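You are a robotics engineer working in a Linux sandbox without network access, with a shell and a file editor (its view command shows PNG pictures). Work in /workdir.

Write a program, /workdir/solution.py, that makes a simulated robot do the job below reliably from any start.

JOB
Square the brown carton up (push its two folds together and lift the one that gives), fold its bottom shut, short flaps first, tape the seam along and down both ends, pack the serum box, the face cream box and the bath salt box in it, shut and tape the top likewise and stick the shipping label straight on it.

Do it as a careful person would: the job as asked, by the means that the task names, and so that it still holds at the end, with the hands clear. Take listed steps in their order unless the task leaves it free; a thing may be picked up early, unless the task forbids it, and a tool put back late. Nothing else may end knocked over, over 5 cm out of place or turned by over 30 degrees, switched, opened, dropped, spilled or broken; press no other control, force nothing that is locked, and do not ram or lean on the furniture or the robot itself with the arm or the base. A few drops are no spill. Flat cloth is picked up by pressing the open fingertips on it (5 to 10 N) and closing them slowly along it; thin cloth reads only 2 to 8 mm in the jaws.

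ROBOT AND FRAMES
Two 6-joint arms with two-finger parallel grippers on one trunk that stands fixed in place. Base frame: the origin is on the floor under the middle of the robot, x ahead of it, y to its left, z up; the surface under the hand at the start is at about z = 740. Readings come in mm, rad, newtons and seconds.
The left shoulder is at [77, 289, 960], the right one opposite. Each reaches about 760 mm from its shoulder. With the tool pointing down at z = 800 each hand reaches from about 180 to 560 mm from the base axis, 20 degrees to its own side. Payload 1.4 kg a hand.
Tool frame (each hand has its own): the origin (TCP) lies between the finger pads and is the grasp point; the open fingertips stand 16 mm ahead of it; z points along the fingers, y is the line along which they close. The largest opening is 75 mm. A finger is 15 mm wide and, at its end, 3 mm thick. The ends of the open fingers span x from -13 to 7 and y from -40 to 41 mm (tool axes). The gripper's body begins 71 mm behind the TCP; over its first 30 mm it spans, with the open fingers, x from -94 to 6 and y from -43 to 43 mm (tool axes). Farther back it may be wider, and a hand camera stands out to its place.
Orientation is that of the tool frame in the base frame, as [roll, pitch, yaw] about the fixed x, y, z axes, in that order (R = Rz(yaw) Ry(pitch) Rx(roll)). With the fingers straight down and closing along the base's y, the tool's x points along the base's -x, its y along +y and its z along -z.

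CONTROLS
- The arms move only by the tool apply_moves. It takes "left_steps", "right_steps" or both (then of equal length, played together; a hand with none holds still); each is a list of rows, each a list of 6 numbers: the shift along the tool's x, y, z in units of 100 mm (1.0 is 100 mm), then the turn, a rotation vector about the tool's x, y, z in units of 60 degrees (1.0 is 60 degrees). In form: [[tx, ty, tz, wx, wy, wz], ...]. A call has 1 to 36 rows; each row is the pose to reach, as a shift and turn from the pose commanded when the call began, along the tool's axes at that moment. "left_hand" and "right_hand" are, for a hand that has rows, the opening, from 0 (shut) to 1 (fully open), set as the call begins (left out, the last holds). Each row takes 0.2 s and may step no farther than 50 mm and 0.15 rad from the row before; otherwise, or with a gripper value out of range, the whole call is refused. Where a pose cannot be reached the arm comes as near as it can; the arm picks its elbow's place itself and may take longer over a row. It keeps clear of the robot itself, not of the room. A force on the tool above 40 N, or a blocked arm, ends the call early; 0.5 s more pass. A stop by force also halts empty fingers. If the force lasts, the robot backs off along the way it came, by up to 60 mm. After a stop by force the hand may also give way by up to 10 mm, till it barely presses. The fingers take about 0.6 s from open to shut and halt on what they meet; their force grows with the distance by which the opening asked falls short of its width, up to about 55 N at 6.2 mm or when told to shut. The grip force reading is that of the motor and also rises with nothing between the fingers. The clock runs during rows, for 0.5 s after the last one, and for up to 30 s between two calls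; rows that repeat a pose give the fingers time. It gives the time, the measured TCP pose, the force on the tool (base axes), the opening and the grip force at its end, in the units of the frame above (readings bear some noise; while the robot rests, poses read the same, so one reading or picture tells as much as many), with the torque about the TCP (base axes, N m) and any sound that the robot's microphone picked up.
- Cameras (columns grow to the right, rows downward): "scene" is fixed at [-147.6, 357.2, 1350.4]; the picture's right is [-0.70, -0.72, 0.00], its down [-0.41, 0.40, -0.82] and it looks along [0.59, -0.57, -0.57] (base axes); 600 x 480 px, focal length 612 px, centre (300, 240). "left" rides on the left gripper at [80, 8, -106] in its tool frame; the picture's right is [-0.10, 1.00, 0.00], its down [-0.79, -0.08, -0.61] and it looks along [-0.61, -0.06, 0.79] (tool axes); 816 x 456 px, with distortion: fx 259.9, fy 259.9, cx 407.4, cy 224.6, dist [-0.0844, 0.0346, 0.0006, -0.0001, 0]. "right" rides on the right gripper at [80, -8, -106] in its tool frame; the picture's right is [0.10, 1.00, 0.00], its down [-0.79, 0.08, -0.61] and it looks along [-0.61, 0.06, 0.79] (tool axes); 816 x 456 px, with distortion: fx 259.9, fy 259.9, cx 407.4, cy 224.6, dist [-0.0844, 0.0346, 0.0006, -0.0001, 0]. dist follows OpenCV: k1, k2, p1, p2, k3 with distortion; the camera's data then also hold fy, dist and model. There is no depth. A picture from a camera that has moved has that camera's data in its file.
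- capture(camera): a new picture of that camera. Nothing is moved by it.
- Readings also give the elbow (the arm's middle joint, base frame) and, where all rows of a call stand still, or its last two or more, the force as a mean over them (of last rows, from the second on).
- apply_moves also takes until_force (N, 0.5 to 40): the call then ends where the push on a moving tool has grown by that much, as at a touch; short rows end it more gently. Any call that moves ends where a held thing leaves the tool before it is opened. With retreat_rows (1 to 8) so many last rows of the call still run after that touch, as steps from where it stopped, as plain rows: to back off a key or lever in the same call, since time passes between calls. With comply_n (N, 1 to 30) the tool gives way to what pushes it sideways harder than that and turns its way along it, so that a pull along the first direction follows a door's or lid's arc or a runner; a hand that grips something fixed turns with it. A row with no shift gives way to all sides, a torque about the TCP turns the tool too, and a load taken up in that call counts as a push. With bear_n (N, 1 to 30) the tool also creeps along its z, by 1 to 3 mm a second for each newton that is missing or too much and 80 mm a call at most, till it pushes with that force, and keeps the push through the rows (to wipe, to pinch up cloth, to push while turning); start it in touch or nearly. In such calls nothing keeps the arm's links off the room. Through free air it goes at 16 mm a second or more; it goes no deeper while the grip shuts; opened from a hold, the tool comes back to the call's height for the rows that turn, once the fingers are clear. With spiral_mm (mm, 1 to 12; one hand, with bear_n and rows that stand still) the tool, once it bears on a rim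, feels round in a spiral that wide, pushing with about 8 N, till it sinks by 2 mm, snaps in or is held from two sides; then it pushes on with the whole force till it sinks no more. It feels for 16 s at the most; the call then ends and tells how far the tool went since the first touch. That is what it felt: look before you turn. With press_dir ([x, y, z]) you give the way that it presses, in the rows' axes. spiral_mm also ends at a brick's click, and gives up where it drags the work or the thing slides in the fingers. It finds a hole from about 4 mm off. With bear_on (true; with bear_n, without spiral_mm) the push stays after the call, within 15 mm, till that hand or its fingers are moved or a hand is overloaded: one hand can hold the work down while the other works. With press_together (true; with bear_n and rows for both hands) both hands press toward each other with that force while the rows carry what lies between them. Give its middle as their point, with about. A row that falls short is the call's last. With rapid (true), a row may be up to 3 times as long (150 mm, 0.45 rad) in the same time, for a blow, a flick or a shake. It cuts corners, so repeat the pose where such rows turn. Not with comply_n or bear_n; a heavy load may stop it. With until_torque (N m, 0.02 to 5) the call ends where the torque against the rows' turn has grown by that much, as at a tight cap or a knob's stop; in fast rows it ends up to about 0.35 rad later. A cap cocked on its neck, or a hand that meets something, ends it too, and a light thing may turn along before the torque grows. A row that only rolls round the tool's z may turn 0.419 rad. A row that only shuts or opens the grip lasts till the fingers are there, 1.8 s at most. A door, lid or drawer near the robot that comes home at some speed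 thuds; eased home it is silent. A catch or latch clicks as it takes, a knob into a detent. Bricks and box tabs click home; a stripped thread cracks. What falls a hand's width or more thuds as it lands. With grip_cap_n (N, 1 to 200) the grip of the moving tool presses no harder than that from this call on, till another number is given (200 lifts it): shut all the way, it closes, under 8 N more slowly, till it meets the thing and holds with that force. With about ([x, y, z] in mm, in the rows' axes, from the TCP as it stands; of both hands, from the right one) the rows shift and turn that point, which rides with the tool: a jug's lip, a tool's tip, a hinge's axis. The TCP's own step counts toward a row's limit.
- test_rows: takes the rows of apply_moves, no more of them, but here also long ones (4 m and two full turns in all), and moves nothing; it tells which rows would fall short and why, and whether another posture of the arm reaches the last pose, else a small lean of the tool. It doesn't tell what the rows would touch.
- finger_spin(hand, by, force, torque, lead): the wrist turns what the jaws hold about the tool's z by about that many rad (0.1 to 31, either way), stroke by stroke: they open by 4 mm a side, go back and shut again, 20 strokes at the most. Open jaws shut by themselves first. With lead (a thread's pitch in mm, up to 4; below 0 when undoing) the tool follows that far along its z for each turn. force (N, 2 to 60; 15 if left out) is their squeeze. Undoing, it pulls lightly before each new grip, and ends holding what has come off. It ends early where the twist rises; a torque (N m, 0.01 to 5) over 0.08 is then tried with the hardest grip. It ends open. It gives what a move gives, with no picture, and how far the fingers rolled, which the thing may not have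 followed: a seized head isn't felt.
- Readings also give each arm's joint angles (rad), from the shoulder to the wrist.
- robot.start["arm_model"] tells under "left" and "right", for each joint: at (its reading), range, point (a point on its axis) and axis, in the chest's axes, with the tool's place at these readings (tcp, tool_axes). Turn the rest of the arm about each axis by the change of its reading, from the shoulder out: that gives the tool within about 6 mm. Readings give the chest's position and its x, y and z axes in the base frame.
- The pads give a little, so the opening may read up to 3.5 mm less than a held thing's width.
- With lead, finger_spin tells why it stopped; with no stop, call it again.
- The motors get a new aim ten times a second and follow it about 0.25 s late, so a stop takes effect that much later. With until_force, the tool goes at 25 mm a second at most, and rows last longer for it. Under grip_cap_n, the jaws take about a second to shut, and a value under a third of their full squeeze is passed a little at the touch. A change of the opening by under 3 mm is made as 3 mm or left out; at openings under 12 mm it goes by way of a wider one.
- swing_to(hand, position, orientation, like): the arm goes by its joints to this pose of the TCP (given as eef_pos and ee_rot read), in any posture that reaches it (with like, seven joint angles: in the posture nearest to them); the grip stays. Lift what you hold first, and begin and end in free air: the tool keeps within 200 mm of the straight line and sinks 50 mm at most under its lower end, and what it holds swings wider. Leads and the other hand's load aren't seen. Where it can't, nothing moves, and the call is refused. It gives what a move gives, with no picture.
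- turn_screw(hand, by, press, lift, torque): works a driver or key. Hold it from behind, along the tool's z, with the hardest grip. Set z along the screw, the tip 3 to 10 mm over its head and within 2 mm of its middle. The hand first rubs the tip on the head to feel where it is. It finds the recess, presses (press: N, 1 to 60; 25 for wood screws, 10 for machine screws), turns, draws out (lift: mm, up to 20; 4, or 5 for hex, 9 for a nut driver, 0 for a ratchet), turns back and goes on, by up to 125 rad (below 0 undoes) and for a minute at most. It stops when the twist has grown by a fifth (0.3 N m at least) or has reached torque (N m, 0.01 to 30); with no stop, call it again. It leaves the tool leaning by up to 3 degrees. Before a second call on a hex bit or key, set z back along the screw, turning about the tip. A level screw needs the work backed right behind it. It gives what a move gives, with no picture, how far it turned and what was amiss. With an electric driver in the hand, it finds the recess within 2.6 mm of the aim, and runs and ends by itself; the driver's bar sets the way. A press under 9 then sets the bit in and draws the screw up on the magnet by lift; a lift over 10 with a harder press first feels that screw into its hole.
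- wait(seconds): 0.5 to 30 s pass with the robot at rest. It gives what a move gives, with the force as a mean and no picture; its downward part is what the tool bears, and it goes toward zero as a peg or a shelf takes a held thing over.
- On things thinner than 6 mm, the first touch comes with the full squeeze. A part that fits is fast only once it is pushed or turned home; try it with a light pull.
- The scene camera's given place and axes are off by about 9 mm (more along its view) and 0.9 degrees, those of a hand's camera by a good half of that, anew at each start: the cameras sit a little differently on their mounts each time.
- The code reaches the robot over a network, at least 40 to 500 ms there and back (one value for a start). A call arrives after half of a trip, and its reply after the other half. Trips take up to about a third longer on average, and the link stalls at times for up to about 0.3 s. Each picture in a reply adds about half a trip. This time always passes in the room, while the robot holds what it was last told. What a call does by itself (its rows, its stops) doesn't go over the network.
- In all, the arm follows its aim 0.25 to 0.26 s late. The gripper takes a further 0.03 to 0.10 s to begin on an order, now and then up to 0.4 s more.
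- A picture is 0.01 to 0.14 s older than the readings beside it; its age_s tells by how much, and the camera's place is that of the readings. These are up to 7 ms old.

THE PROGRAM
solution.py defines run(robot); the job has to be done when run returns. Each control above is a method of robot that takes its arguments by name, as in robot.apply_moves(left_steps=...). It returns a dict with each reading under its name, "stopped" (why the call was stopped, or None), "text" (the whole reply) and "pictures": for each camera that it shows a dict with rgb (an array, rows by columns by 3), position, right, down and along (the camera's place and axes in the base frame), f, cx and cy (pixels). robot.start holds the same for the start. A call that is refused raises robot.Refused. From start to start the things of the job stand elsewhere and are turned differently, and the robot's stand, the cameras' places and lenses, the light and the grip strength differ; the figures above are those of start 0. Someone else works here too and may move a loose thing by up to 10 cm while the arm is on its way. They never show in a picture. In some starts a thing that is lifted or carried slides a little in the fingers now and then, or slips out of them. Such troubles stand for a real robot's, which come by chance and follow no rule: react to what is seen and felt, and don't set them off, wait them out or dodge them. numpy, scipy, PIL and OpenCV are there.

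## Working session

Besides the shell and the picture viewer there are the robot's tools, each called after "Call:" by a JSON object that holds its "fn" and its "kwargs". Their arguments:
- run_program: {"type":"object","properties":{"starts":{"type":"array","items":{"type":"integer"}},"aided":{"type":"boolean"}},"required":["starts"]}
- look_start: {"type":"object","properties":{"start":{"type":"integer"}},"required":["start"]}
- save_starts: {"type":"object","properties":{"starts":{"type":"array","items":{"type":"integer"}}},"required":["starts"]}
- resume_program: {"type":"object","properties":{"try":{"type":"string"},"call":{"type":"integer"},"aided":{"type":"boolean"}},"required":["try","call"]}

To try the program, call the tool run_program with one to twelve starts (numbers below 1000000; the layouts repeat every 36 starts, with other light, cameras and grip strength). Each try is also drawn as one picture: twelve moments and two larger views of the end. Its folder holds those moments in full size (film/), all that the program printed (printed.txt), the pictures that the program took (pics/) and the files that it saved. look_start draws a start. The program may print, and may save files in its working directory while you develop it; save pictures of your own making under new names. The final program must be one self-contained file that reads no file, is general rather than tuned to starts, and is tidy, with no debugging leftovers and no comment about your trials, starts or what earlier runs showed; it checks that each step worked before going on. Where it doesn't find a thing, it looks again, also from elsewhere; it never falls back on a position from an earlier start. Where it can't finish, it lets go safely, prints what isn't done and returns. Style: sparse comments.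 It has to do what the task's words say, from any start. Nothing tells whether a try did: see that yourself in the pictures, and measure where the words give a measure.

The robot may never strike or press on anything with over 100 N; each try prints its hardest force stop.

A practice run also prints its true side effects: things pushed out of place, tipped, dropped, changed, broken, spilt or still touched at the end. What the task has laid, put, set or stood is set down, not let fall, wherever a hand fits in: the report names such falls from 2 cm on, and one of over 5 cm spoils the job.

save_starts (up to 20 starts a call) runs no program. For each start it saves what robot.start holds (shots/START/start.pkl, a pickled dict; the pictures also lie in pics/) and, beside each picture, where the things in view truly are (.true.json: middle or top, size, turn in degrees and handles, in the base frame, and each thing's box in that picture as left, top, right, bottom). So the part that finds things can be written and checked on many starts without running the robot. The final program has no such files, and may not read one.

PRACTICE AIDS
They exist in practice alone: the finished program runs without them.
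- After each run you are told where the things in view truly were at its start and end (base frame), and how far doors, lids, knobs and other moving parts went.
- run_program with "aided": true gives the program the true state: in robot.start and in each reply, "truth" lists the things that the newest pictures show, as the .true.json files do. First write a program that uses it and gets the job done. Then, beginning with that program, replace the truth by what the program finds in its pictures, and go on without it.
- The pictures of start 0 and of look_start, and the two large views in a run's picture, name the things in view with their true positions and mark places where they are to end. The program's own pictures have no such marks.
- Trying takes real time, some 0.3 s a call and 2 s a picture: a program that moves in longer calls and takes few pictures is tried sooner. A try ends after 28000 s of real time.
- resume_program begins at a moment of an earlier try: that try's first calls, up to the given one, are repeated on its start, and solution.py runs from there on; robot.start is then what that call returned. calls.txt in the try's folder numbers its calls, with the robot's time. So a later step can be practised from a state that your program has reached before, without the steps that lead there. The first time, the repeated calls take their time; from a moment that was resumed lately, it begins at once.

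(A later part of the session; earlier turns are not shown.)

```bash
cd /workdir; cat lib/c_flaps.py lib/d_tape.py
```

```text
from b5_look import *


# ---------------------------------------------------------------- the flaps

FOLDER = dict(L="left", B="left", R="right", F="right")
LONG_ANGLES = np.array([20.0, 45, 65, 84])
SHORT_ANGLES = np.array([0.0, 25, 50, 75, 100, 128])


class Folder(Finder):
    def shift_ways(self, hand, name, c, goal):
        grid = np.r_[grid_of((-30, 0, 30), (48,), (-30, -15, 0, 15, 30), (1, -1)), grid_of((-101,), (56,), (-90, -70, -50), (1, -1))]
        start, end = (one.flap_grasp(name, c.angle[name], *grid.T) for one in (c, goal))
        w = Ways(self.arms[hand], np.stack([start @ pose([0, 0, -58]), start, end, end @ pose([0, 0, -58])], 1), 30)
        w.bonus -= 0.005 * (np.abs(grid[:, 0]) + np.abs(grid[:, 2]))[w.index]
        return w.clear("carton", c.parts(name), 12, [0, 1]).clear("room", self.room(), 25)

    def shift(self):
        """Slides the standing carton to its place by one of its long flaps."""
        c = self.carton
        w = max((self.shift_ways(h, k, c, Carton(self.stand, c.rim)) for h in HANDS for k in "FB"), key=lambda w: w.score()[0])
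        hand, T = w.arm.hand, w.best()
        self.approach_carton(lambda: self.reach(hand, T[0], 36), [hand])
        self.go(mm=15, **{hand: T[1]})
        self.go(grips={hand: 0}, hold=4, options=dict(grip_cap_n=25))
        self.go(mm=10, rad=0.05, hold=1, **{hand: [shifted(T[1], 4 * Z), shifted(T[2], 4 * Z), T[2]]})
        self.show('shifted')  #D
        c.state = np.r_[self.stand, c.state[3:]]
        self.go(grips={hand: 36}, hold=2, options=dict(grip_cap_n=200))
        self.go(mm=22, **{hand: T[3]})

    def centre(self, margin=lambda c: 1.0):
        """Shifts the carton back to its stand if it has strayed far, or to where the arms have little margin."""
        def fine():
            off = strayed(self.carton.state, self.stand) + 1.5 * abs(self.carton.yaw - self.stand[2])
            return off < 14 or off < 48 and margin(self.carton) > 0.25

        self.persist(self.shift, self.track, fine)

    def reach_flaps(self, opening, goals):
        grips, goals = dict.fromkeys(HANDS, opening), {FOLDER[k]: T for k, T in goals.items()}
        self.approach_carton(lambda: self.travel(self.around(), grips, **goals), HANDS)

    def spread(self):
        """Bends both long flaps outward, so that the short ones pass between them."""
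        c, ways = self.carton, {}
        for name in "BF":
            (at, out, _), first = c.hinge(name), max(c.angle[name], 0.0)
            angles = np.array([first, first, -38.0])
            d, n = c.flap_axes(name, angles)
            T = fingertip_paths(at + 56 * d - 2 * n, -n, facing=-0.25)
            T[:, 0, :3, 3] += 36 * Z - (18 + 0.3 * first) * out
            w = Ways(self.arms[FOLDER[name]], T).slope([c.flap(name, a) for a in angles[1:]], (1, 2), 0.3)
            ways[name] = w.clear("carton", c.parts(name), 15).clear("room", self.room(), 25)
        paths = dict(zip("BF", best_pair(ways["B"], ways["F"], (0, 1))))
        self.reach_flaps(0, {k: T[0] for k, T in paths.items()})
        out = {k: c.hinge(k)[1] for k in paths}
        self.go(mm=14, hold=3, **{FOLDER[k]: [shifted(T[0], -36 * Z), T[1], (T[2], 4.5 * out[k])] for k, T in paths.items()})
        self.show('spread')  #D
        self.go(**{FOLDER[k]: [shifted(T[1], -10 * out[k]), T[0]] for k, T in paths.items()})
        c.angle.update(F=-10.0, B=-10.0)

    def short_ways(self, c):
        grid = grid_of((-12, 0, 12, 24, 36), (-8, 0, 8, 16), (-12, -6, 0, 6, 12), (-14, 0, 14), (-34, -24))
        first, final, pitch, twist, aside = grid.T
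        ways = []
        for name in "LR":
            at, out, _ = c.hinge(name)
            d, n = c.flap_axes(name, SHORT_ANGLES)
            lean = first[:, None] + (final - first)[:, None] * SHORT_ANGLES / SHORT_ANGLES[-1]
            R = rot(Z, twist)[:, None] @ rot(np.cross(Z, out), lean) @ rot(out, pitch)[:, None] @ frame(-Z, -c.across)
            outward = np.sign(R[0, 0, :, 1] @ out)
            tips = np.tile(at + 55 * d + 3.5 * n, (len(grid), 1, 1))
            tips[:, -1] = at - 15 * out - 38 * Z - 29 * outward * R[:, -1, :, 1]
            w = Ways(self.arms[FOLDER[name]], pose(tips + aside[:, None, None] * c.across - R @ (TIP - 39 * outward * Y), R), 75)
            w.bonus -= 0.01 * (np.abs(twist) + np.abs(final) + 2 * np.maximum(-first, 0))[w.index]
            ways.append(w.clear("flaps", [c.flap(k, -12) for k in "FB"], 14).clear("room", self.room(), 25, [0, -1]))
        return ways

    def fold_short(self):
        """Each open hand bends a short flap in with its inner finger, then pinches it toward its wall."""
        c = self.carton
        paths = dict(zip("LR", best_pair(*self.short_ways(c), (-3, -2))))
        normals = {k: c.flap_axes(k, SHORT_ANGLES)[1] for k in paths}
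        push = np.interp(SHORT_ANGLES, [0, 25, 100, 128], [0, 3.2, 4.2, 3.5])[:, None]
        self.reach_flaps(75, {k: shifted(T[0], 22 * normals[k][0]) for k, T in paths.items()})
        self.go(mm=12, **{FOLDER[k]: list(zip(T, -push * normals[k])) + [(T[-1], -2 * Z)] for k, T in paths.items()})
        self.show('in')  #D
        for _ in range(3):
            with contextlib.suppress(Stopped):
                self.go(grips=dict.fromkeys(HANDS, 17), hold=5, options=dict(grip_cap_n=200), **{FOLDER[k]: (T[-1], -2 * Z) for k, T in paths.items()})
                break
        self.show('pinched')  #D
        c.angle.update({k: 91.0 if self.arms[FOLDER[k]].opening < 28 else 72.0 for k in paths})
        self.go(grips=dict.fromkeys(HANDS, 75), hold=2)
        self.go(**{FOLDER[k]: [T[-2], shifted(T[1], 40 * Z)] for k, T in paths.items()})

    def long_ways(self, c, name):
        """The left hand takes a long flap by its near end and rolls it in."""
        tilt, flip, radius = grid_of((0, 15, 30, 45, 60), (1, -1), (56, 61)).T
        angles = np.r_[c.angle[name], np.maximum(LONG_ANGLES, c.angle[name] + 2)]
        T = np.stack([c.flap_grasp(name, a, -101, radius, tilt - 90, flip) for a in angles], 1)
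        w = Ways(self.left, np.concatenate([T[:, :1] @ pose([0, 0, -50]), T], 1), 4)
        w.bonus += (0.01 * radius - 0.006 * np.abs(tilt - 20))[w.index]
        others = [c.wall(k) for k in "LRFB"] + [c.flap("F" if name == "B" else "B")]
        return w.clear("carton", others, 8, first=8).clear("room", self.room(), 25)

    def fold_long(self, name):
        """Creases a long flap; the hand bears down on it, so that the carton neither slides nor tips."""
        c = self.carton
        near, *T = self.long_ways(c, name).best()
        self.approach_carton(lambda: self.reach("left", near, 36), ["left"])
        self.go(mm=15, left=T[0])
        self.go(grips=dict(left=0), hold=3, options=dict(grip_cap_n=45))
        self.show('flap held')  #D
        with contextlib.suppress(Stopped):
            self.go(mm=12, rad=0.1, left=[(T[0], -6 * Z)] + [(K, -11 * Z) for K in T[1:]])
            self.call("wait", seconds=5)
        self.show('creased')  #D
        self.go(mm=12, left=[(T[-2], -6 * Z), (T[-3], -2 * Z)])
        c.angle[name] = 44.0
        self.go(grips=dict(left=24), hold=1, options=dict(grip_cap_n=200), left=T[-3])
        self.go(mm=20, left=T[-3] @ pose([0, 0, -50]))

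    def folded(self, names, least):
        return min(self.carton.angle[k] for k in names) > least

    def open_wide(self):
        def act():
            self.centre()
            self.spread()

        self.persist(act, self.track, lambda: max(self.carton.angle[k] for k in "FB") < -3)

    def fold_flaps(self):
        def short():
            self.open_wide()
            self.centre(lambda c: min(w.margin() for w in self.short_ways(c)))
            self.fold_short()

        def long(name):
            self.centre(lambda c: self.long_ways(c, name).margin())
            self.fold_long(name)

        self.persist(short, self.track, lambda: self.folded("LR", 82))
        for name in "BF":
            self.persist(lambda: long(name), self.track, lambda: self.folded(name, 36))
from c_flaps import *


# ---------------------------------------------------------------- the tape gun

ROLLER = np.array([141.5, -50.5, 29.0])
GUN_BALLS = np.array([[141.5, -50.5, 29, 24], [118, -26, 29, 26], [-45, -17, 29, 21], [-90, -17, 29, 21], [-138, -17, 29, 21]] +
                     [[*(26 * heading(a) + [36.5, 9, 29]), 32] for a in range(0, 360, 72)])
# The roller's way in legs of (along the carton, height over the rim, pitch of the handle, push along, push down).
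TAPE_RUN = dict(near=[(160, -68, 85, 0, 0)],
                up=[(131, -66, 85, 0, 0), (125.5, -62, 85, -4, -0.5), (125.5, -58, 85, -5, -1), (125.5, -5, 85, -4.5, -1)],
                over=[(124, 9, 85, -3, -1.5), (119, 18, 85, -1, -1), (106, 18, 85, -0.5, 0), (100, 15, 85, -0.5, 5), (45, 15, 88, -0.5, 8)],
                along=[(-30, 15, 70, 0, 8), (-100, 15, 42, 0, 7), (-110, 15, 40, 0, 5), (-120, 15, 39, -1, 2.5), (-132, 13, 38, -1, 0)],
                off=[(-133, -8, 37, 0, 0)],
                down=[(-125.5, -10, 37, 4.5, 0.5), (-125.5, -13, 37, 4.5, 0.5), (-125.5, -66, 37, 4.5, 0.5)],
                cut=[(-125.5, up, pitch, 4.5, 0.5) for up, pitch in ((-69, 49), (-70, 55), (-69, 59), (-66, 62), (-62, 65))],
                away=[(-165, -50, 55, 0, 0), (-170, 25, 60, 0, 0)])


def gun_grasp(flipped=1, along=-55.0, tilt=15.0, lean=0.0):
    return pose(np.multiply.outer(along, X) + [0, -17, 22], rot(X, lean) @ rot(Y, -tilt) @ frame(-Z, -X) @ rot(Z, 180 * flipped))


def moved_balls(T, balls):
    points = T[..., None, :3, 3] + spun(T[..., None, :, :], balls[:, :3])
    return np.concatenate([points, np.broadcast_to(balls[:, 3:], points.shape[:-1] + (1,))], -1)


TAPING = gun_grasp()
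CARRYING = grid_of((0, 1), (-55, -80), (0, 15, 30), (0, -12, -24))


class Taper(Folder):
    def carry_ways(self, places):
        """Ways to grasp the gun where it lies and to let it go at each of the places."""
        up, down = placed(self.places["gun"]) @ gun_grasp(*CARRYING.T), placed(places)[:, None] @ gun_grasp(*CARRYING.T[:3])
        T = np.stack(np.broadcast_arrays(up, down), 2).reshape(-1, 2, 4, 4)
        w = Ways(self.right, np.concatenate([T, T @ pose([0, 0, -70])], 1), 46, len(T))
        w.bonus = -0.5 * np.abs(dot(w.T[:, 0, :3, 2], heading(self.places["gun"][2])) - 0.2) + 0.04 * CARRYING[w.index % len(CARRYING), 3]
        return w.clear("room", self.things("gun", "flat carton"), 20)

    def parking(self):
        """A place for the gun, away from the work, where the hand can take it the way that it tapes."""
        now = self.places["gun"]
        P = grid_of(np.arange(max(self.edge + 75, 330), 540, 30), np.arange(now[1] - 80, -520, 30), range(0, 80, 10))
        T = placed(P) @ TAPING
        w = Ways(self.right, np.stack([T, T @ pose([0, 0, -70])], 1), 46, len(P)).clear("room", self.things("gun", "flat carton"), 20)
        balls = moved_balls(placed(P), GUN_BALLS)
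        margin = np.min([w.by_group(len(P), 1), self.carry_ways(P).by_group(len(P), len(CARRYING)), clearance(balls, self.things("gun")) / 20], 0)
        best = np.argmax(np.minimum(margin, 1.1) - 0.002 * np.maximum((balls[..., 1] + balls[..., 3]).max(1), -640) + 0.05 * np.minimum(margin, 2))
        trace('parking', P[best], margin[best])  #D
        return P[best]

    def return_gun(self):
        """Puts the gun back where it lay, or as near to there as the hand reaches."""
        steps = grid_of((0, -14, -26), (0, 14, 26), (0, -9, -18, 9))
        steps = steps[np.linalg.norm(steps[:, :2], axis=1) < 32]
        margin = self.carry_ways(self.gun_home + steps).by_group(len(steps), len(CARRYING))
        self.move_gun(self.gun_home + steps[np.argmax(np.minimum(margin, 0.8) - np.linalg.norm(steps, axis=1) / 100)])

    def take_gun(self, *style):
        grasp, at = gun_grasp(*style[:3]), lambda: placed(self.places["gun"]) @ gun_grasp(*style)
        self.approach("gun", lambda: self.reach("right", at() @ pose([0, 0, -70]), 46), ["right"], 18)
        T, D = at(), inv(grasp)
        self.go(mm=20, right=[T @ pose([0, 0, -45]), T])
        self.go(grips=dict(right=0), hold=3, options=dict(grip_cap_n=200))
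        self.show('gun gripped')  #D
        if not 15 < self.right.opening < 28:
            raise Failed("the gun is not in the hand")
        self.grasp, self.gun_place = grasp, self.places.pop("gun")
        self.right.hold(moved_balls(D, GUN_BALLS), 5.0, put(D, [10, 0, 25]), put(D, ROLLER))
        self.right.width = 24.0
        self.go(mm=25, right=shifted(T, 80 * Z))

    def put_gun(self, place):
        T = placed(place) @ self.grasp
        self.travel(self.around(), right=shifted(T, 70 * Z))
        self.go(mm=14, hold=1, right=[shifted(T, 12 * Z), (T, -2 * Z)])
        self.right.release()
        self.places["gun"] = place
        self.go(rows=2, right=T)
        self.go(grips=dict(right=46), hold=2)
        self.go(right=T @ pose([0, 0, -70]))

    def drop_check(self):
        """After a mishap with the gun: lays it down, or finds it if it has left the hand."""
        if len(self.right.held) and self.right.opening > 15:
            return self.put_gun(self.gun_place)
        if len(self.right.held):
            gun = self.right.at @ inv(self.grasp)
            self.places["gun"] = np.r_[gun[:2, 3], bearing(gun[:3, 0])]
            self.right.release()
            self.withdraw()
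        self.locate("gun")

    def move_gun(self, place):
        def act():
            w = self.carry_ways(place[None])
            w.best()
            self.take_gun(*CARRYING[w.index[0]])
            self.put_gun(place)

        def review():
            if len(self.right.held) or not self.glimpse("gun", "right"):
                self.drop_check()

        there = lambda p: np.linalg.norm(p[:2] - place[:2]) < 18 and abs(wrap(p[2] - place[2])) < 7
        self.persist(act, review, lambda: there(self.places["gun"]))

    def gun_gap(self, w, key, run):
        return np.min([ball_gap(w.balls[:, key], one) for one in self.right.balls(self.right.solve(np.array(run))[0])], 0)

    def hold_ways(self, c, run):
        """Where the left hand can press both long flaps down, a finger on each, clear of the gun's run."""
        flip, lean, side, twist = grid_of((1, -1), (20, 30, 40, 50), (-6, 0, 6), (-12, 0, 12)).T
        R = rot(Z, twist) @ rot(-c.v, lean) @ rot(c.u, side) @ frame(-Z, flip[:, None] * c.u)
        w = Ways(self.left, pose(c.point(-68, 0) + np.array([62, 5])[:, None] * Z - (R @ TIP)[:, None], R[:, None]), 30)
        w.bonus -= (0.04 * np.abs(side) + 0.02 * np.abs(twist) + 0.01 * lean)[w.index]
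        w.margins["gun"] = self.gun_gap(w, 1, run) / 45
        return w.clear("room", self.room(), 25)

    def beside_ways(self, c, run):
        """Where the left hand can press on the far flap while the gun passes."""
        w = Ways(self.left, np.concatenate([fingertip_paths(c.point(u, 57, 3)[None], Z[None], facing=0.6) for u in (-75, -45, -15)]))
        w.margins["gun"] = (self.gun_gap(w, 0, run) + 8) / 40
        w.bonus += -0.5 * w.T[:, 0, 2, 2] - 0.3 * apart(w.T[:, 0], self.left.goal)[1]
        return w.slope([c.flap("B", 90)], [0]).clear("room", self.room(), 25)

    def tape_run(self, c):
        def key(u, up, pitch, along, down):
            R = frame(-c.v, np.cos(np.radians(pitch)) * c.u - np.sin(np.radians(pitch)) * Z)
            return pose(c.point(u, 0, up - 1) - R @ ROLLER, R) @ TAPING, along * c.u - down * Z

        return {name: [key(*k) for k in leg] for name, leg in TAPE_RUN.items()}

    def lay_tape(self):
        """While the left hand holds the flaps shut, the gun rolls up one end wall, along the seam and down the other."""
        c = self.carton
        run = self.tape_run(c)
        poses = lambda *legs: [T for leg in legs for T, _ in run[leg]]
        above, down = self.hold_ways(c, poses("up", "over")).best()
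        self.approach_carton(lambda: self.travel(self.around(), dict(left=75), left=above), ["left"])
        self.go(mm=10, left=[(blend(above, down, 0.4), -4 * Z), (down, -12 * Z)])
        self.go(grips=dict(left=26), hold=2, left=(down, -14 * Z))
        self.show('held')  #D
        if self.left.at[2, 3] > down[2, 3] + 12:
            raise Failed("the flaps do not go down")
        c.angle.update(F=90.0, B=90.0)
        self.travel(self.around(), right=poses("near")[0])
        self.heard = ""
        for leg in ("up", "over"):
            self.go(mm=10, right=run[leg])
            self.roller(leg)  #D
        if "rip" not in self.heard:
            raise Failed("the tape does not take")
        press = self.beside_ways(c, poses("over")[-1:] + poses("along", "down", "cut")).best()[0]
        self.go(mm=10, left=[down, shifted(down, 22 * Z)])
        self.go(grips=dict(left=0), left=shifted(press, 22 * Z))
        self.go(mm=10, rows=2, left=[press, (press, -12 * Z)])
        for leg in ("along", "off", "down"):
            self.go(mm=10, right=run[leg])
            self.roller(leg)  #D
        for T, force in run["cut"] + [(T, 1.8 * force) for T, force in run["cut"][1:]]:
            if self.heard.endswith("snap"):
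                break
            self.go(right=(T, force))
            self.roller('cut')  #D
        if not self.heard.endswith("snap"):
            raise Failed("the tape is not cut")
        self.go(mm=14, right=run["away"])
        self.go(left=[press, shifted(press, 35 * Z)])
        self.taped = True

    def tape(self):
        def act():
            if not len(self.right.held):
                self.centre(lambda c: self.right.solve(np.array([T for leg in self.tape_run(c).values() for T, _ in leg]))[1].min() / 0.5)
                T = placed(self.places["gun"]) @ TAPING
                if self.right.solve(np.array([T, T @ pose([0, 0, -70])]))[1].min() < 0.08:
                    self.move_gun(self.parking())
                self.take_gun()
            self.lay_tape()
            self.put_gun(self.gun_place)

        def review():
            if len(self.right.held) or not self.glimpse("gun", "right"):
                self.back_off()
                self.drop_check()
            self.track()

        self.taped = False
        self.persist(act, review, lambda: self.taped and self.folded("FB", 80))

    def back_off(self):
        """Takes the gun straight up and off the carton."""
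        if len(self.right.held) and self.right.opening > 15:
            at = self.right.at
            off = put(at, self.right.lever) - self.carton.point(0, 0, -150)
            with contextlib.suppress(Stopped):
                self.go(mm=12, right=[at, shifted(at, 45 * unit(off))])
```

```bash
cd /workdir; cat lib/b4_carton.py lib/b5_look.py lib/j_job.py lib/dev.py
```

```text
from b3_find import *


# ---------------------------------------------------------------- the carton

ON_FLAPS, ON_BOTTOM = TABLE + 177, TABLE + 103


class Carton:
    """The carton standing on the table. Its upper flaps are L, R (short) and F, B (long); 0 is upright, 90 shut."""

    period, patches = 180, ()
    spread = np.array([20.0, 20, 10, 3, 8, 8, 8, 8])

    def __init__(self, place, rim, **angles):
        self.rim, self.state = rim, np.r_[place[:3], 0.0, [angles.get(k, 0.0) for k in "LRFB"]]

    @property
    def state(self):
        return np.r_[self.centre, self.yaw, self.shear, [self.angle[k] for k in "LRFB"]]

    @state.setter
    def state(self, p):
        self.centre, self.yaw, self.shear, self.angle = np.array(p[:2], float), p[2], p[3], dict(zip("LRFB", p[4:]))
        self.u, self.v, self.across = heading(self.yaw), heading(self.yaw + 90), heading(self.yaw + 90 - self.shear)

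    def at(self, state):
        other = copy.copy(self)
        other.state = state
        return other

    def variants(self):
        """The carton as it may be if the last step has gone otherwise."""
        usual = np.array([(0, 0, -6, -6), (90, 90, -10, -10), (90, 90, -10, 42), (90, 90, 42, 42), (90, 90, 90, 90)])
        misses = np.abs(usual - self.state[4:]).sum(1)
        return [self.at(np.r_[self.state[:3], 0, usual[i]]) for i in np.argsort(misses)[:4] if misses[i] > 25]

    def point(self, u, v, up=0.0):
        return np.r_[self.centre, self.rim + up] + u * self.u + v * self.v

    def hinge(self, name):
        """Middle of the hinge, the way out, and half the hinge's length."""
        sign = 1 if name in "RB" else -1
        if name in "LR":
            return self.point(111.7 * sign, 0, -4), sign * heading(self.yaw - self.shear), 73
        return self.point(0, 0) + 76.7 * sign * self.across, sign * self.v, 110

    def flap_axes(self, name, angle):
        """Direction from the hinge to the free edge, and the outer normal."""
        out, a = self.hinge(name)[1], np.radians(np.asarray(angle, float))[..., None]
        return np.cos(a) * Z - np.sin(a) * out, np.cos(a) * out + np.sin(a) * Z

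    def flap(self, name, angle=None):
        at, _, half = self.hinge(name)
        d, n = self.flap_axes(name, self.angle[name] if angle is None else angle)
        return box(at + 37.5 * d, frame(n, d), [37.5, half, 2])

    def flap_grasp(self, name, angle, along, radius, skew, flip):
        """Tool poses that pinch a long flap; at a skew of 0 they come over its edge, at -90 from its end at L."""
        (d, n), s = self.flap_axes(name, angle), np.radians(skew)[:, None]
        z = -np.cos(s) * d - np.sin(s) * self.u
        at = self.hinge(name)[0] + np.multiply.outer(along, self.u) + np.multiply.outer(radius, d)
        return pose(at, frame(z, flip[:, None] * np.cross(n, z)))

    def wall(self, name):
        at, out, half = self.hinge(name)
        height = (at[2] - TABLE) / 2
        return box(at - height * Z, frame(out, Z), [height, half + 2, 2])

    def parts(self, but=""):
        return [self.wall(k) for k in "LRFB"] + [self.flap(k) for k in "LRFB" if k not in but]

    def bulk(self):
        top = self.rim + 75 * max(np.cos(np.radians(min(self.angle[k], 90))) for k in "LRFB")
        return [box(np.r_[self.centre, (top + TABLE) / 2], rot(Z, self.yaw), [113.5, 78.5, (top - TABLE) / 2])] + \
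            [self.flap(k) for k in "LRFB" if self.angle[k] < -4]

    def model(self, p):
        c, edges = self.at(p), []
        for k in "FB" if min(self.angle["F"], self.angle["B"]) > 75 else "LRFB":
            at, out, half = c.hinge(k)
            d, n = c.flap_axes(k, c.angle[k])
            a, b = (at + 0.5 * n + s * (half - 2) * np.cross(Z, out) for s in (-1, 1))
            edges += [[a + 76 * d, b + 76 * d], [a + 6 * d, a + 76 * d], [b + 6 * d, b + 76 * d]]
            if self.angle[k] > 25:
                edges.append([a + out, b + out])
        feet = np.array([c.point(0, 0, TABLE + 1 - c.rim) + 113 * a * c.u + 78 * b * c.across for a, b in ((1, 1), (1, -1), (-1, -1), (-1, 1))])
        return np.r_[edges, loop(feet), np.stack([feet, feet + (c.rim - TABLE - 4) * Z], 1)], c.parts()


class Lying(Carton):
    """The carton on its wall F, with its upper flaps toward the robot. Its centre is that of this wall."""

    def variants(self):
        return [self.at(np.r_[self.state[:3], shear, 0, 0, 0, 0]) for shear in (0, 18, 36, 54) if self.rim == ON_FLAPS and abs(shear - self.shear) > 8]

    def bulk(self):
        depth = self.rim - TABLE - 50.5
        lean = 78 * np.sin(np.radians(self.shear))
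        return [box(np.r_[self.centre, TABLE + 79] + (depth - 126) / 2 * self.v + lean * self.u, rot(Z, self.yaw),
                    [113.5 + abs(lean), (depth + 126) / 2, 79])]

    def model(self, p):
        laid = pose(78.5 * heading(90 - p[3])[[0, 2, 1]], rot(X, 90)) @ pose([0, 0, 50.5 - self.rim])
        return carried(placed(p) @ laid, *super().model(np.r_[0, 0, 0, p[3:]]))


def support(views, edges, solids, others):
    """How much the pictures speak for a model's edges."""
    P, D, _ = pieces(edges)
    total = 0.0
    for v in views:
        seen = v.shows(P, others, solids)
        if seen.any():
            at, normal, worth = v.edges_near(P[seen], D[seen], 5)
            miss = dot(v.project(P[seen]) - at, normal) * np.linalg.norm(P[seen] - v.eye, axis=1) / v.K[0, 0]
            total += (np.minimum(worth / 0.4, 1) * np.exp(-0.5 * (miss / 2.5) ** 2) - 0.3).sum()
    return total


def follow(views, carton, span, turn, others=()):
    """The carton as the pictures show it near its last state, the share of its edges that was found, and their number."""
    last = carton.state
    starts = [last] + [p for p, _ in search(views, carton, last, span, turn)]
    p = max((fit(views, carton.model, p, carton.spread, others, (12, 8, 5)) for p in starts), key=lambda f: f[1])[0]
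    for i in range(3, 8):
        tried = np.tile(p, (32, 1))
        tried[:, i] = p[i] + np.arange(-16, 16) if i == 3 else np.arange(-26, 100, 4)
        p = max([p, *tried], key=lambda q: support(views, *carton.model(q), others) - min(0.08 * abs(q[i] - p[i]), 4))
    carton = carton.at(p)
    p, share, count = fit(views, carton.model, p, carton.spread, others, (8, 6, 5, 3.5))
    return carton.at(p), share, count
from b4_carton import *


# ---------------------------------------------------------------- looking

SIGHTLINES = orientations(-Z, 60, 10)
GAZES = frame([[0, -0.45, 1]] + [[s * x, y, 1] for x, y in ((0.4, -0.35), (0.75, -0.2), (0.9, 0.05)) for s in (-1, 1)], X)
UNSEEN = [box([600, 0, TABLE], np.eye(3), [430, 1200, 100]), box([900, 0, 900], np.eye(3), [280, 1200, 200])]


def is_sure(name, share, count, score):
    return count > 8 and share > 0.38 and score > (0.22 if name == "flat carton" else 0.6)


def strayed(p, last, period=360):
    return np.linalg.norm(p[:2] - last[:2]) + 1.5 * abs(wrap(p[2] - last[2], period))


class Finder(Mover):
    def __init__(self, robot):
        super().__init__(robot)
        self.places, self.clutter, self.carton, self.edge = {}, [], None, 150.0

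    def things(self, *but):
        return self.clutter + [outline(name, p) for name, p in self.places.items() if name not in but]

    def room(self, *but):
        return TOP + self.things(*but)

    def around(self, *but):
        return self.room(*but) + (self.carton.bulk() if self.carton else [])

    def reach(self, hand, T, opening=None):
        """One hand goes to T while the other makes way."""
        self.travel(self.around(), {} if opening is None else {hand: opening}, **{hand: T, OTHER[hand]: resting_pose(OTHER[hand])})

    def look(self, *hands):
        return [View(self.call("capture", camera=h)["pictures"][h], self.arms[h], self.arms[OTHER[h]]) for h in hands]

    def survey(self):
        """Looks the table over with both hands, calibrates the arms on these pictures and finds the things."""
        views = [View(self.robot.start["pictures"][h], self.arms[h], self.arms[OTHER[h]]) for h in HANDS]
        for q in SURVEY:
            self.travel(UNSEEN, **{h: fk(h, q) for h in HANDS})
            views += self.look(*HANDS)
        calibration = Calibration(views)
        calibration.solve()
        calibration.apply()
        balance(views)
        found = {name: find(views, name, [450, -150, 0], (260, 560), 180) for name in SHAPES}
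        cloud = calibration.apply(levelling(views, {name: f[0] for name, f in found.items() if name != "label" and f[1] > 0.25}))
        found = {name: find(views, name, f[0], 15, 5) for name, f in found.items()}
        self.places = {name: f[0] for name, f in found.items()}
        self.edge = front_edge(views)
        self.clutter = clutter(views, cloud, self.things(), self.edge)
        self.surveyed(found, views)  #D
        for name, (_, *marks) in found.items():
            if not is_sure(name, *marks):
                self.locate(name)

    def viewpoint(self, hand, points, other, rise, swing):
        """A pose from which the hand's camera sees the points past its shut fingers, from rise degrees up."""
        arm, middle = self.arms[hand], points.mean(0)
        lens = View(self.robot.start["pictures"][hand], arm, None, 0.0)
        far = 1.7 * np.linalg.norm(points - middle, axis=1).max() + 60
        cameras = np.concatenate([pose(middle - k * far * SIGHTLINES[:, :, 2], SIGHTLINES @ gaze.T) for k in (0.8, 1.0, 1.25) for gaze in GAZES])
        w = Ways(arm, (cameras @ inv(arm.mount))[:, None])
        T = cameras[w.index]
        seen = pick_pixels(cv2.erode(lens.free, np.ones((15, 15))), lens.pixels((points - T[:, None, :3, 3]) @ T[:, :3, :3])).mean(1)
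        wanted = heading(bearing(root(hand) - middle) + swing * SIDE[hand]) * np.cos(np.radians(rise)) + np.sin(np.radians(rise)) * Z
        side = T[:, :3, 3] - middle
        w.bonus += 4 * seen + 5 * unit(side) @ wanted - np.linalg.norm(side, axis=1) / far
        w.margins["reach"] = w.margins["reach"] + 0.4
        w.margins["other"] = (ball_gap(w.prune(1500).balls[:, 0], other) - 30) / 45
        return w.clear("room", self.around(), 35).best()[0]

    def sight(self, points, hands=HANDS, rise=62.0, swing=0.0):
        """Pictures of the points, taken from above."""
        goals = {h: resting_pose(h) for h in HANDS}
        for h in hands:
            other = self.arms[OTHER[h]]
            goals[h] = self.viewpoint(h, points, other.balls(other.solve(goals[other.hand])[0], 0.0), rise, swing)
        self.travel(self.around(), dict.fromkeys(hands, 0), **goals)
        return self.look(*hands)

    def spot(self, name, views, span, turn=180):
        """Whether the pictures show a thing near its last place; if so, its place is renewed."""
        p, *marks = find(views, name, self.places[name], span, turn, self.carton.bulk() if self.carton else ())
        p, marks = self.spotted(name, views, span, turn, p, marks)  #D
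        if is_sure(name, *marks):
            self.places[name] = p
        return is_sure(name, *marks)

    def glimpse(self, name, *hands):
        """Whether hands that are close to a thing see it in its place."""
        views = self.look(*hands)
        p, *marks = find(views, name, self.places[name], 50, 14, self.carton.bulk() if self.carton else ())
        self.spotted(name, views, 50, 14, p, marks, True)  #D
        there = strayed(p, self.places[name], SHAPES[name].period) < 20 and marks[0] > 0.4
        if there and name != "flat carton":
            self.places[name] = p
        return there

    def locate(self, name):
        y = self.places[name][1]
        hands = HANDS if abs(y) < 350 else ["left" if y > 0 else "right"]
        for span, rise, swing in ((130, 68, 0), (200, 75, 60), (400, 55, -40)):
            if self.spot(name, self.sight(corners(*outline(name, self.places[name]), span / 3), hands, rise, swing), span):
                return self.places[name]
        raise Failed(f"the {name} is not to be seen")

    def approach(self, name, go, hands, slack=12.0):
        """Goes to a thing and makes sure that it still lies there."""
        last = self.places[name]
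        go()
        if not self.glimpse(name, *hands):
            if strayed(self.locate(name), last, SHAPES[name].period) > slack:
                raise Moved(f"the {name} has moved")
            go()

    def likeliest(self, views, guesses, span, turn):
        fits = []
        for guess in guesses:
            fits.append(follow(views, guess, span, turn, self.things()))
            if fits[-1][1] > 0.7:
                break
        return self.tracked(views, span, turn, fits)  #D
        return max(fits, key=lambda f: f[1])

    def track(self, *others):
        """Renews the carton's state; others are further ways in which it may have come to rest."""
        c, views = self.carton, []
        for span, turn, rise, swing, least in ((110, 25, 62, 0, 0.58), (140, 45, 70, 50, 0.54), (200, 90, 52, -30, 0.48)):
            views += self.sight(corners(*c.bulk()[0], span / 5), HANDS, rise, swing)
            found, share, count = self.likeliest(views, [c, *others, *c.variants()], span, turn)
            if share > least and count > 40:
                self.carton = found
                return
        raise Failed("the carton is not to be seen")

    def approach_carton(self, go, hands):
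        """Goes to the carton and makes sure that it still stands there."""
        c = self.carton
        go()
        views = self.look(*hands)
        p, share, count = fit(views, c.model, c.state, c.spread, self.things(), (8, 5, 3.5))
        self.confirmed(views, p, share, count)  #D
        if count > 12 and (share < 0.42 or count > 25 and strayed(p, c.state) > 14):
            self.track()
            if strayed(self.carton.state, c.state) > 9:
                raise Moved("the carton has moved")
            self.carton = c
            go()

    def withdraw(self):
        """Takes the empty hands back from whatever they touch."""
        free = [arm for arm in self.arms.values() if not len(arm.held)]
        for back in (0, 45):
            with contextlib.suppress(Stopped):
                goals = {arm.hand: arm.at @ pose([0, 0, -back]) for arm in free}
                goals = {h: shifted(T, 0.4 * back * Z) for h, T in goals.items() if self.arms[h].solve(shifted(T, 0.4 * back * Z))[1] > 0.02}
                grips = {arm.hand: min(arm.opening + 14, 75) for arm in free if not back}
                if goals or grips:
                    self.go(mm=15, rows=3, grips=grips, options=dict(grip_cap_n=200), **goals)

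    def persist(self, act, review, done=None, tries=4):
        """Repeats act, and after it review, until done (or until act runs through)."""
        for _ in range(tries):
            if done and done():
                return
            try:
                act()
                if not done:
                    return
            except Moved as why:
                trace('MOVED', str(why))  #D
                continue
            except Failed as why:
                trace('RETRY', str(why))  #D
                self.withdraw()
            try:
                review()
            except Stopped as why:
                trace('AGAIN', str(why))  #D
                self.withdraw()
                review()
        if not (done and done()):
            raise Failed("it did not work in several tries")
from i_label import *


# ---------------------------------------------------------------- the job

class Job(Labeller):
    carried = None

    def pack_all(self):
        self.open_wide()
        for name in PACKED:
            self.pack(name)

    def steps(self):
        return [("finding the things", self.survey),
                ("squaring the carton up", self.square_up),
                ("folding its bottom shut", self.fold_flaps),
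                ("taping its bottom", self.tape),
                ("turning it upright", self.turn_over),
                ("packing the boxes", self.pack_all),
                ("folding its top shut", self.fold_flaps),
                ("taping its top", self.tape),
                ("sticking the label on", self.label)]

    def tidy_up(self):
        """Sets down what the hands hold, puts the gun back and takes the hands away."""
        chores = [("setting the box down", lambda: self.carried and self.box_check(self.carried[1])),
                  ("laying the tape gun down", lambda: len(self.right.held) and (self.back_off(), self.drop_check())),
                  ("putting the tape gun back", lambda: hasattr(self, "gun_home") and self.return_gun()),
                  ("clearing the hands", lambda: self.travel(self.around(), **{h: resting_pose(h) for h in HANDS}))]
        return [name for name, chore in chores if not self.works(name, chore)]

    def works(self, name, step):
        try:
            trace('=====', name)  #D
            step()
            return True
        except (Failed, self.robot.Refused) as why:
            print(f"{name} failed: {why}")
            return False

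    def run(self):
        steps = self.steps()
        while steps and self.works(*steps[0]):
            steps.pop(0)
        if steps:
            self.works("letting go", self.withdraw)
        undone = [name for name, _ in steps] + self.tidy_up()
        print("not done: " + ", ".join(undone) if undone else "done")


def run(robot):
    Job(robot).run()
"""Development-only helpers: logging, truth comparison, dry runs."""
import sys, pickle, time, os, zlib
sys.path.insert(0,'/workdir/w')
from j_job import *
np.set_printoptions(precision=1,suppress=True,linewidth=200)
TRUE={"flat carton":("brown carton",0),"gun":("red tape gun",0),"label":("shipping label",90),**{n:(n,0) for n in SIZES}}
R1=lambda x: np.round(np.asarray(x,float),1).tolist()
R0=lambda x: np.round(np.asarray(x,float)).astype(int).tolist()
class Dev(Job):
    fallback=True; n=0; t=0; G=np.eye(4); truth={}; nview=0
    def __init__(s,robot):
        super().__init__(robot); s.all_truth={t['name']:t for t in robot.start.get('truth',[])}; s.t0=time.time()
    def logged(s,step=None):
        out,sys.stdout=sys.stdout,open('log.txt','w',buffering=1)
        try: (step or s.run)()
        except BaseException:
            import traceback; print(traceback.format_exc())
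        finally: sys.stdout=out
        L=[l for l in open('log.txt').read().split('\n') if any(k in l for k in ('failed','RETRY','MOVED','AGAIN','done','Error'))]
        print(f'calls {s.n} t {s.t} truth used',open('log.txt').read().count('TRUTH USED'),*[l.strip()[:70] for l in L[-5:]],sep=' | ')
    def resume(s,state):
        s.__dict__.update(pickle.load(open('/workdir/runs/'+state+'.pkl','rb'))); return s
    def call(s,name,**args):
        r=super().call(name,**args); s.n+=1; s.t=r.get('t',s.t)
        if r.get('truth'): s.truth={**s.truth,**{t['name']:t for t in r['truth']}}; s.all_truth.update(s.truth)
        extra=[l for l in r['text'].split('\n') if l and not l.startswith(('left_','right_','chest','t:','stops so far','stopped')) and 'allow a turn' not in l and name!='capture']
        if r['stopped'] or extra: print('   #',s.n,r['stopped'] or '',*[e[:160] for e in extra],flush=True)
        return r
    def works(s,name,step):
        print(f'[{s.n}] t={s.t} real={time.time()-s.t0:.0f} cpu={time.process_time():.0f}',end=''); s.save(); return super().works(name,step)
    def save(s):
        if not isinstance(s,Dry): pickle.dump({k:v for k,v in s.__dict__.items() if k not in('robot',)},open(f'state{s.n}.pkl','wb'))
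    def look(s,*hands):
        s.truth={}; return super().look(*hands)
    def log(s,kind,views,**more):
        V=[]
        for v in views:
            d=copy.copy(v.__dict__); d['png']=cv2.imencode('.png',d.pop('rgb'))[1]; d.pop('log'); d.pop('free'); V.append(d)
        pickle.dump(dict(kind=kind,views=V,truth=s.truth,G=s.G,things=s.things(),places=s.places,carton=s.carton,**more),open(f'log{s.n}_{kind}.pkl','wb')); s.save()
    def true_place(s,name,truth=None):
        n,d=TRUE[name]; t=(truth or s.truth).get(n)
        if t: return np.r_[put(s.G,t['centre'])[:2],t['yaw']+d+bearing(s.G[:,0])]
    def surveyed(s,found,views):
        N=[n for n in found if s.true_place(n,s.all_truth) is not None and n!='gun' and is_sure(n,*found[n][1:])]
        if len(N)>1:
            A=np.array([s.true_place(n,s.all_truth)[:2] for n in N]); B=np.array([found[n][0][:2] for n in N]); a,b=A-A.mean(0),B-B.mean(0)
            th=np.degrees(np.arctan2((a[:,0]*b[:,1]-a[:,1]*b[:,0]).sum(),(a*b).sum()))
            s.G=pose(np.r_[B.mean(0),0],rot(Z,th))@pose(np.r_[-A.mean(0),0]); print('    gauge',R0(B.mean(0)-A.mean(0)),R1(th),'edge',s.edge)
        for n,f in found.items():
            t=s.true_place(n,s.all_truth); print('   ',n,R0(f[0]),None if t is None else R1(np.r_[(f[0]-t)[:2],wrap(f[0][2]-t[2],SHAPES[n].period)]),np.round(f[1:],2).tolist())
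        s.truth=s.all_truth; s.log('survey',views,edge=s.edge,clutter=s.clutter)
    def spotted(s,name,views,span,turn,p,marks,close=False):
        t=s.true_place(name); s.log('spot',views,name=name,span=span,turn=turn,p=p,marks=marks,true=t); e=None
        if t is not None: e=np.r_[(p-t)[:2],wrap(p[2]-t[2],SHAPES[name].period)]
        print(f'[{s.n}] spot',name,span,R0(p),'err',None if e is None else R0(e),np.round(marks,2).tolist(),flush=True)
        if s.fallback and not close and e is not None and (np.abs(e*[1,1,2]).max()>14 or not is_sure(name,*marks)) and np.abs(t-s.places[name])[:2].max()<span:
            print('    TRUTH USED'); return p-e,(1,99,1)
        return p,marks
    def true_carton(s,c=None):
        c=c or s.carton; T=s.truth; end='bottom' if c.rim>900 else 'top'
        fl={k:T.get(f'brown carton {k} {end} flap') for k in('left','right','front','back')}; fl={k:t for k,t in fl.items() if t}
        lg=[k for k in('front','back') if k in fl]; sh=[k for k in('left','right') if k in fl]
        if not lg or not sh or len(lg)+len(sh)<3: return None
        piv={k:put(s.G,t['pivot']) for k,t in fl.items()}; ax={k:spun(s.G,t['axis']) for k,t in fl.items()}
        mid=np.mean([piv[k] for k in (lg if len(lg)==2 else sh)],0)
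        u=unit(piv['left']-piv['right']) if len(sh)==2 else unit(ax[lg[0]]); u=u*np.sign(u@c.u); yaw=bearing(u); v=heading(yaw+90)
        lying=abs(ax[sh[0]][2])>.3; up=Z if lying else v
        w=unit(piv['front']-piv['back']) if len(lg)==2 else unit(ax[sh[0]]); w=w*np.sign(w@up); shear=np.degrees(np.arcsin(w@u))
        ang=dict(c.angle)
        for k in sh: ang['R' if (piv[k]-mid)@u>0 else 'L']=fl[k]['now']
        for k in lg: ang['B' if (piv[k]-mid)@up>0 else 'F']=fl[k]['now']
        if lying!=isinstance(c,Lying): print('    TRUE lying',lying); return None
        if lying: mid=mid+(50.5 if len(lg)==2 else 46.5)*v-76.7*w
        elif abs(mid[2]-c.rim)>12: print('    TRUE rim',mid[2]); return None
        return np.r_[mid[:2],yaw,shear,[ang[k] for k in 'LRFB']]
    def tracked(s,views,span,turn,fits):
        c,share,count=max(fits,key=lambda f:f[1]); p=c.state; t=s.true_carton(c); k=c
        for k in [f[0] for f in fits if t is None and type(f[0])!=type(c)][:1]: t=s.true_carton(k)
        s.log('track',views,span=span,turn=turn,p=p,marks=(share,count),true=t,found=c,kind_true=k)
        print(f'[{s.n}] t={s.t} track',type(c).__name__,R0(p),'err',None if t is None else R0(p-t),round(share,2),count,len(fits),flush=True)
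        if s.fallback and t is not None and (np.abs((p-t)*[1,1,2,2,1,1,1,1]).max()>12 or k is not c):
            print('    TRUTH USED'); return k.at(t),1,99
        return c,share,count
    def confirmed(s,views,p,share,count):
        t=s.true_carton(); s.log('confirm',views,p=p,marks=(share,count),true=t)
        print(f'[{s.n}] confirm',R0((p-s.carton.state)[:3]),round(share,2),count,'true',None if t is None else R0((t-s.carton.state)[:3]),flush=True)
    def show(s,tag=''):
        o=f'[{s.n}] t={s.t} {tag}'
        for h,a in s.arms.items():
            o+=f' | {h[0]} p={R0(a.at[:3,3])} e={R0(a.at[:3,3]-a.goal[:3,3])}/{np.degrees(apart(a.at,a.goal)[1]):.0f} W={R0(a.exerted())} o={a.opening}'
        print(o.replace(', ',','),flush=True)
    def roller(s,tag):
        c=s.carton; d=put(s.right.at,s.right.lever)-c.point(0,0); G=s.right.at@inv(s.grasp)
        print(f'[{s.n}] {tag} roller',round(d@c.u),round(d@c.v),round(d[2]),'beta',round(np.degrees(np.arctan2(-G[2,0],G[:3,0]@c.u))),flush=True)
class Stub:
    class Refused(Exception): pass
    def __init__(s): s.start=pickle.load(open('/workdir/shots/19/start.pkl','rb'))
class Dry(Dev):
    """no robot: the arms arrive where they're told and the things stay as believed"""
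    quiet=True
    def call(s,name,**args):
        s.n+=1
        if name=='apply_moves':
            k=max(len(v) for kk,v in args.items() if kk.endswith('_steps')); s.t=round(s.t+k*.2+.9,1)
            for a in s.arms.values():
                a.q=a.aim; a.opening=a.width
            if s.right.width==0 and s.fake: s.right.opening=s.fake
            if s.left.width==0 and s.fake: s.left.opening=s.fake
        return {'stopped':None,'text':'heard: rip, snap','pictures':{}}
    fake=0
    def pick(s,hand,name,grasp): s.fake=SIZES[name][1]; super().pick(hand,name,grasp); s.fake=0
    def take_gun(s,*g): s.fake=22; super().take_gun(*g); s.fake=0
    def look(s,*hands): s.t+=.5*len(hands); s.nview+=len(hands); return []
    def spot(s,*a,**k): return True
    def glimpse(s,n,*h): s.look(*h); return True
    def track(s,*o): s.sight(corners(*s.carton.bulk()[0],22))
    def track_squared(s): s.track()
    def approach_carton(s,go,hands): go(); s.look(*hands)
    def find_label(s): s.sight(corners(*s.carton.bulk()[0],0),rise=70); s.label_place=np.r_[s.carton.point(0,37)[:2],s.carton.yaw]
    def show(s,tag=''): pass
    def roller(s,tag): pass
    def survey(s):
        D=pickle.load(open(f'/workdir/w/layout{s.layout}.pkl','rb')); s.places=dict(D['T']); s.edge=D['edge']; s.clutter=D['cl']
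        s.places['label'][2]=wrap(s.places['label'][2],180)
        s.travel(UNSEEN,**{h:fk(h,SURVEY[-1]) for h in HANDS})
    def curve(s,*a,**k):
        Q,short=super().curve(*a,**k)
        if short>8: print('    CURVE short',round(float(short)),sys._getframe(2).f_code.co_name,sys._getframe(3).f_code.co_name,sys._getframe(4).f_code.co_name)
        return Q,short
if __name__=='__main__':
    for k in sys.argv[1:]:
        print('######## layout',k); j=Dry(Stub()); j.layout=k; j.run(); print('views',j.nview,'calls',j.n,'t',j.t)
```

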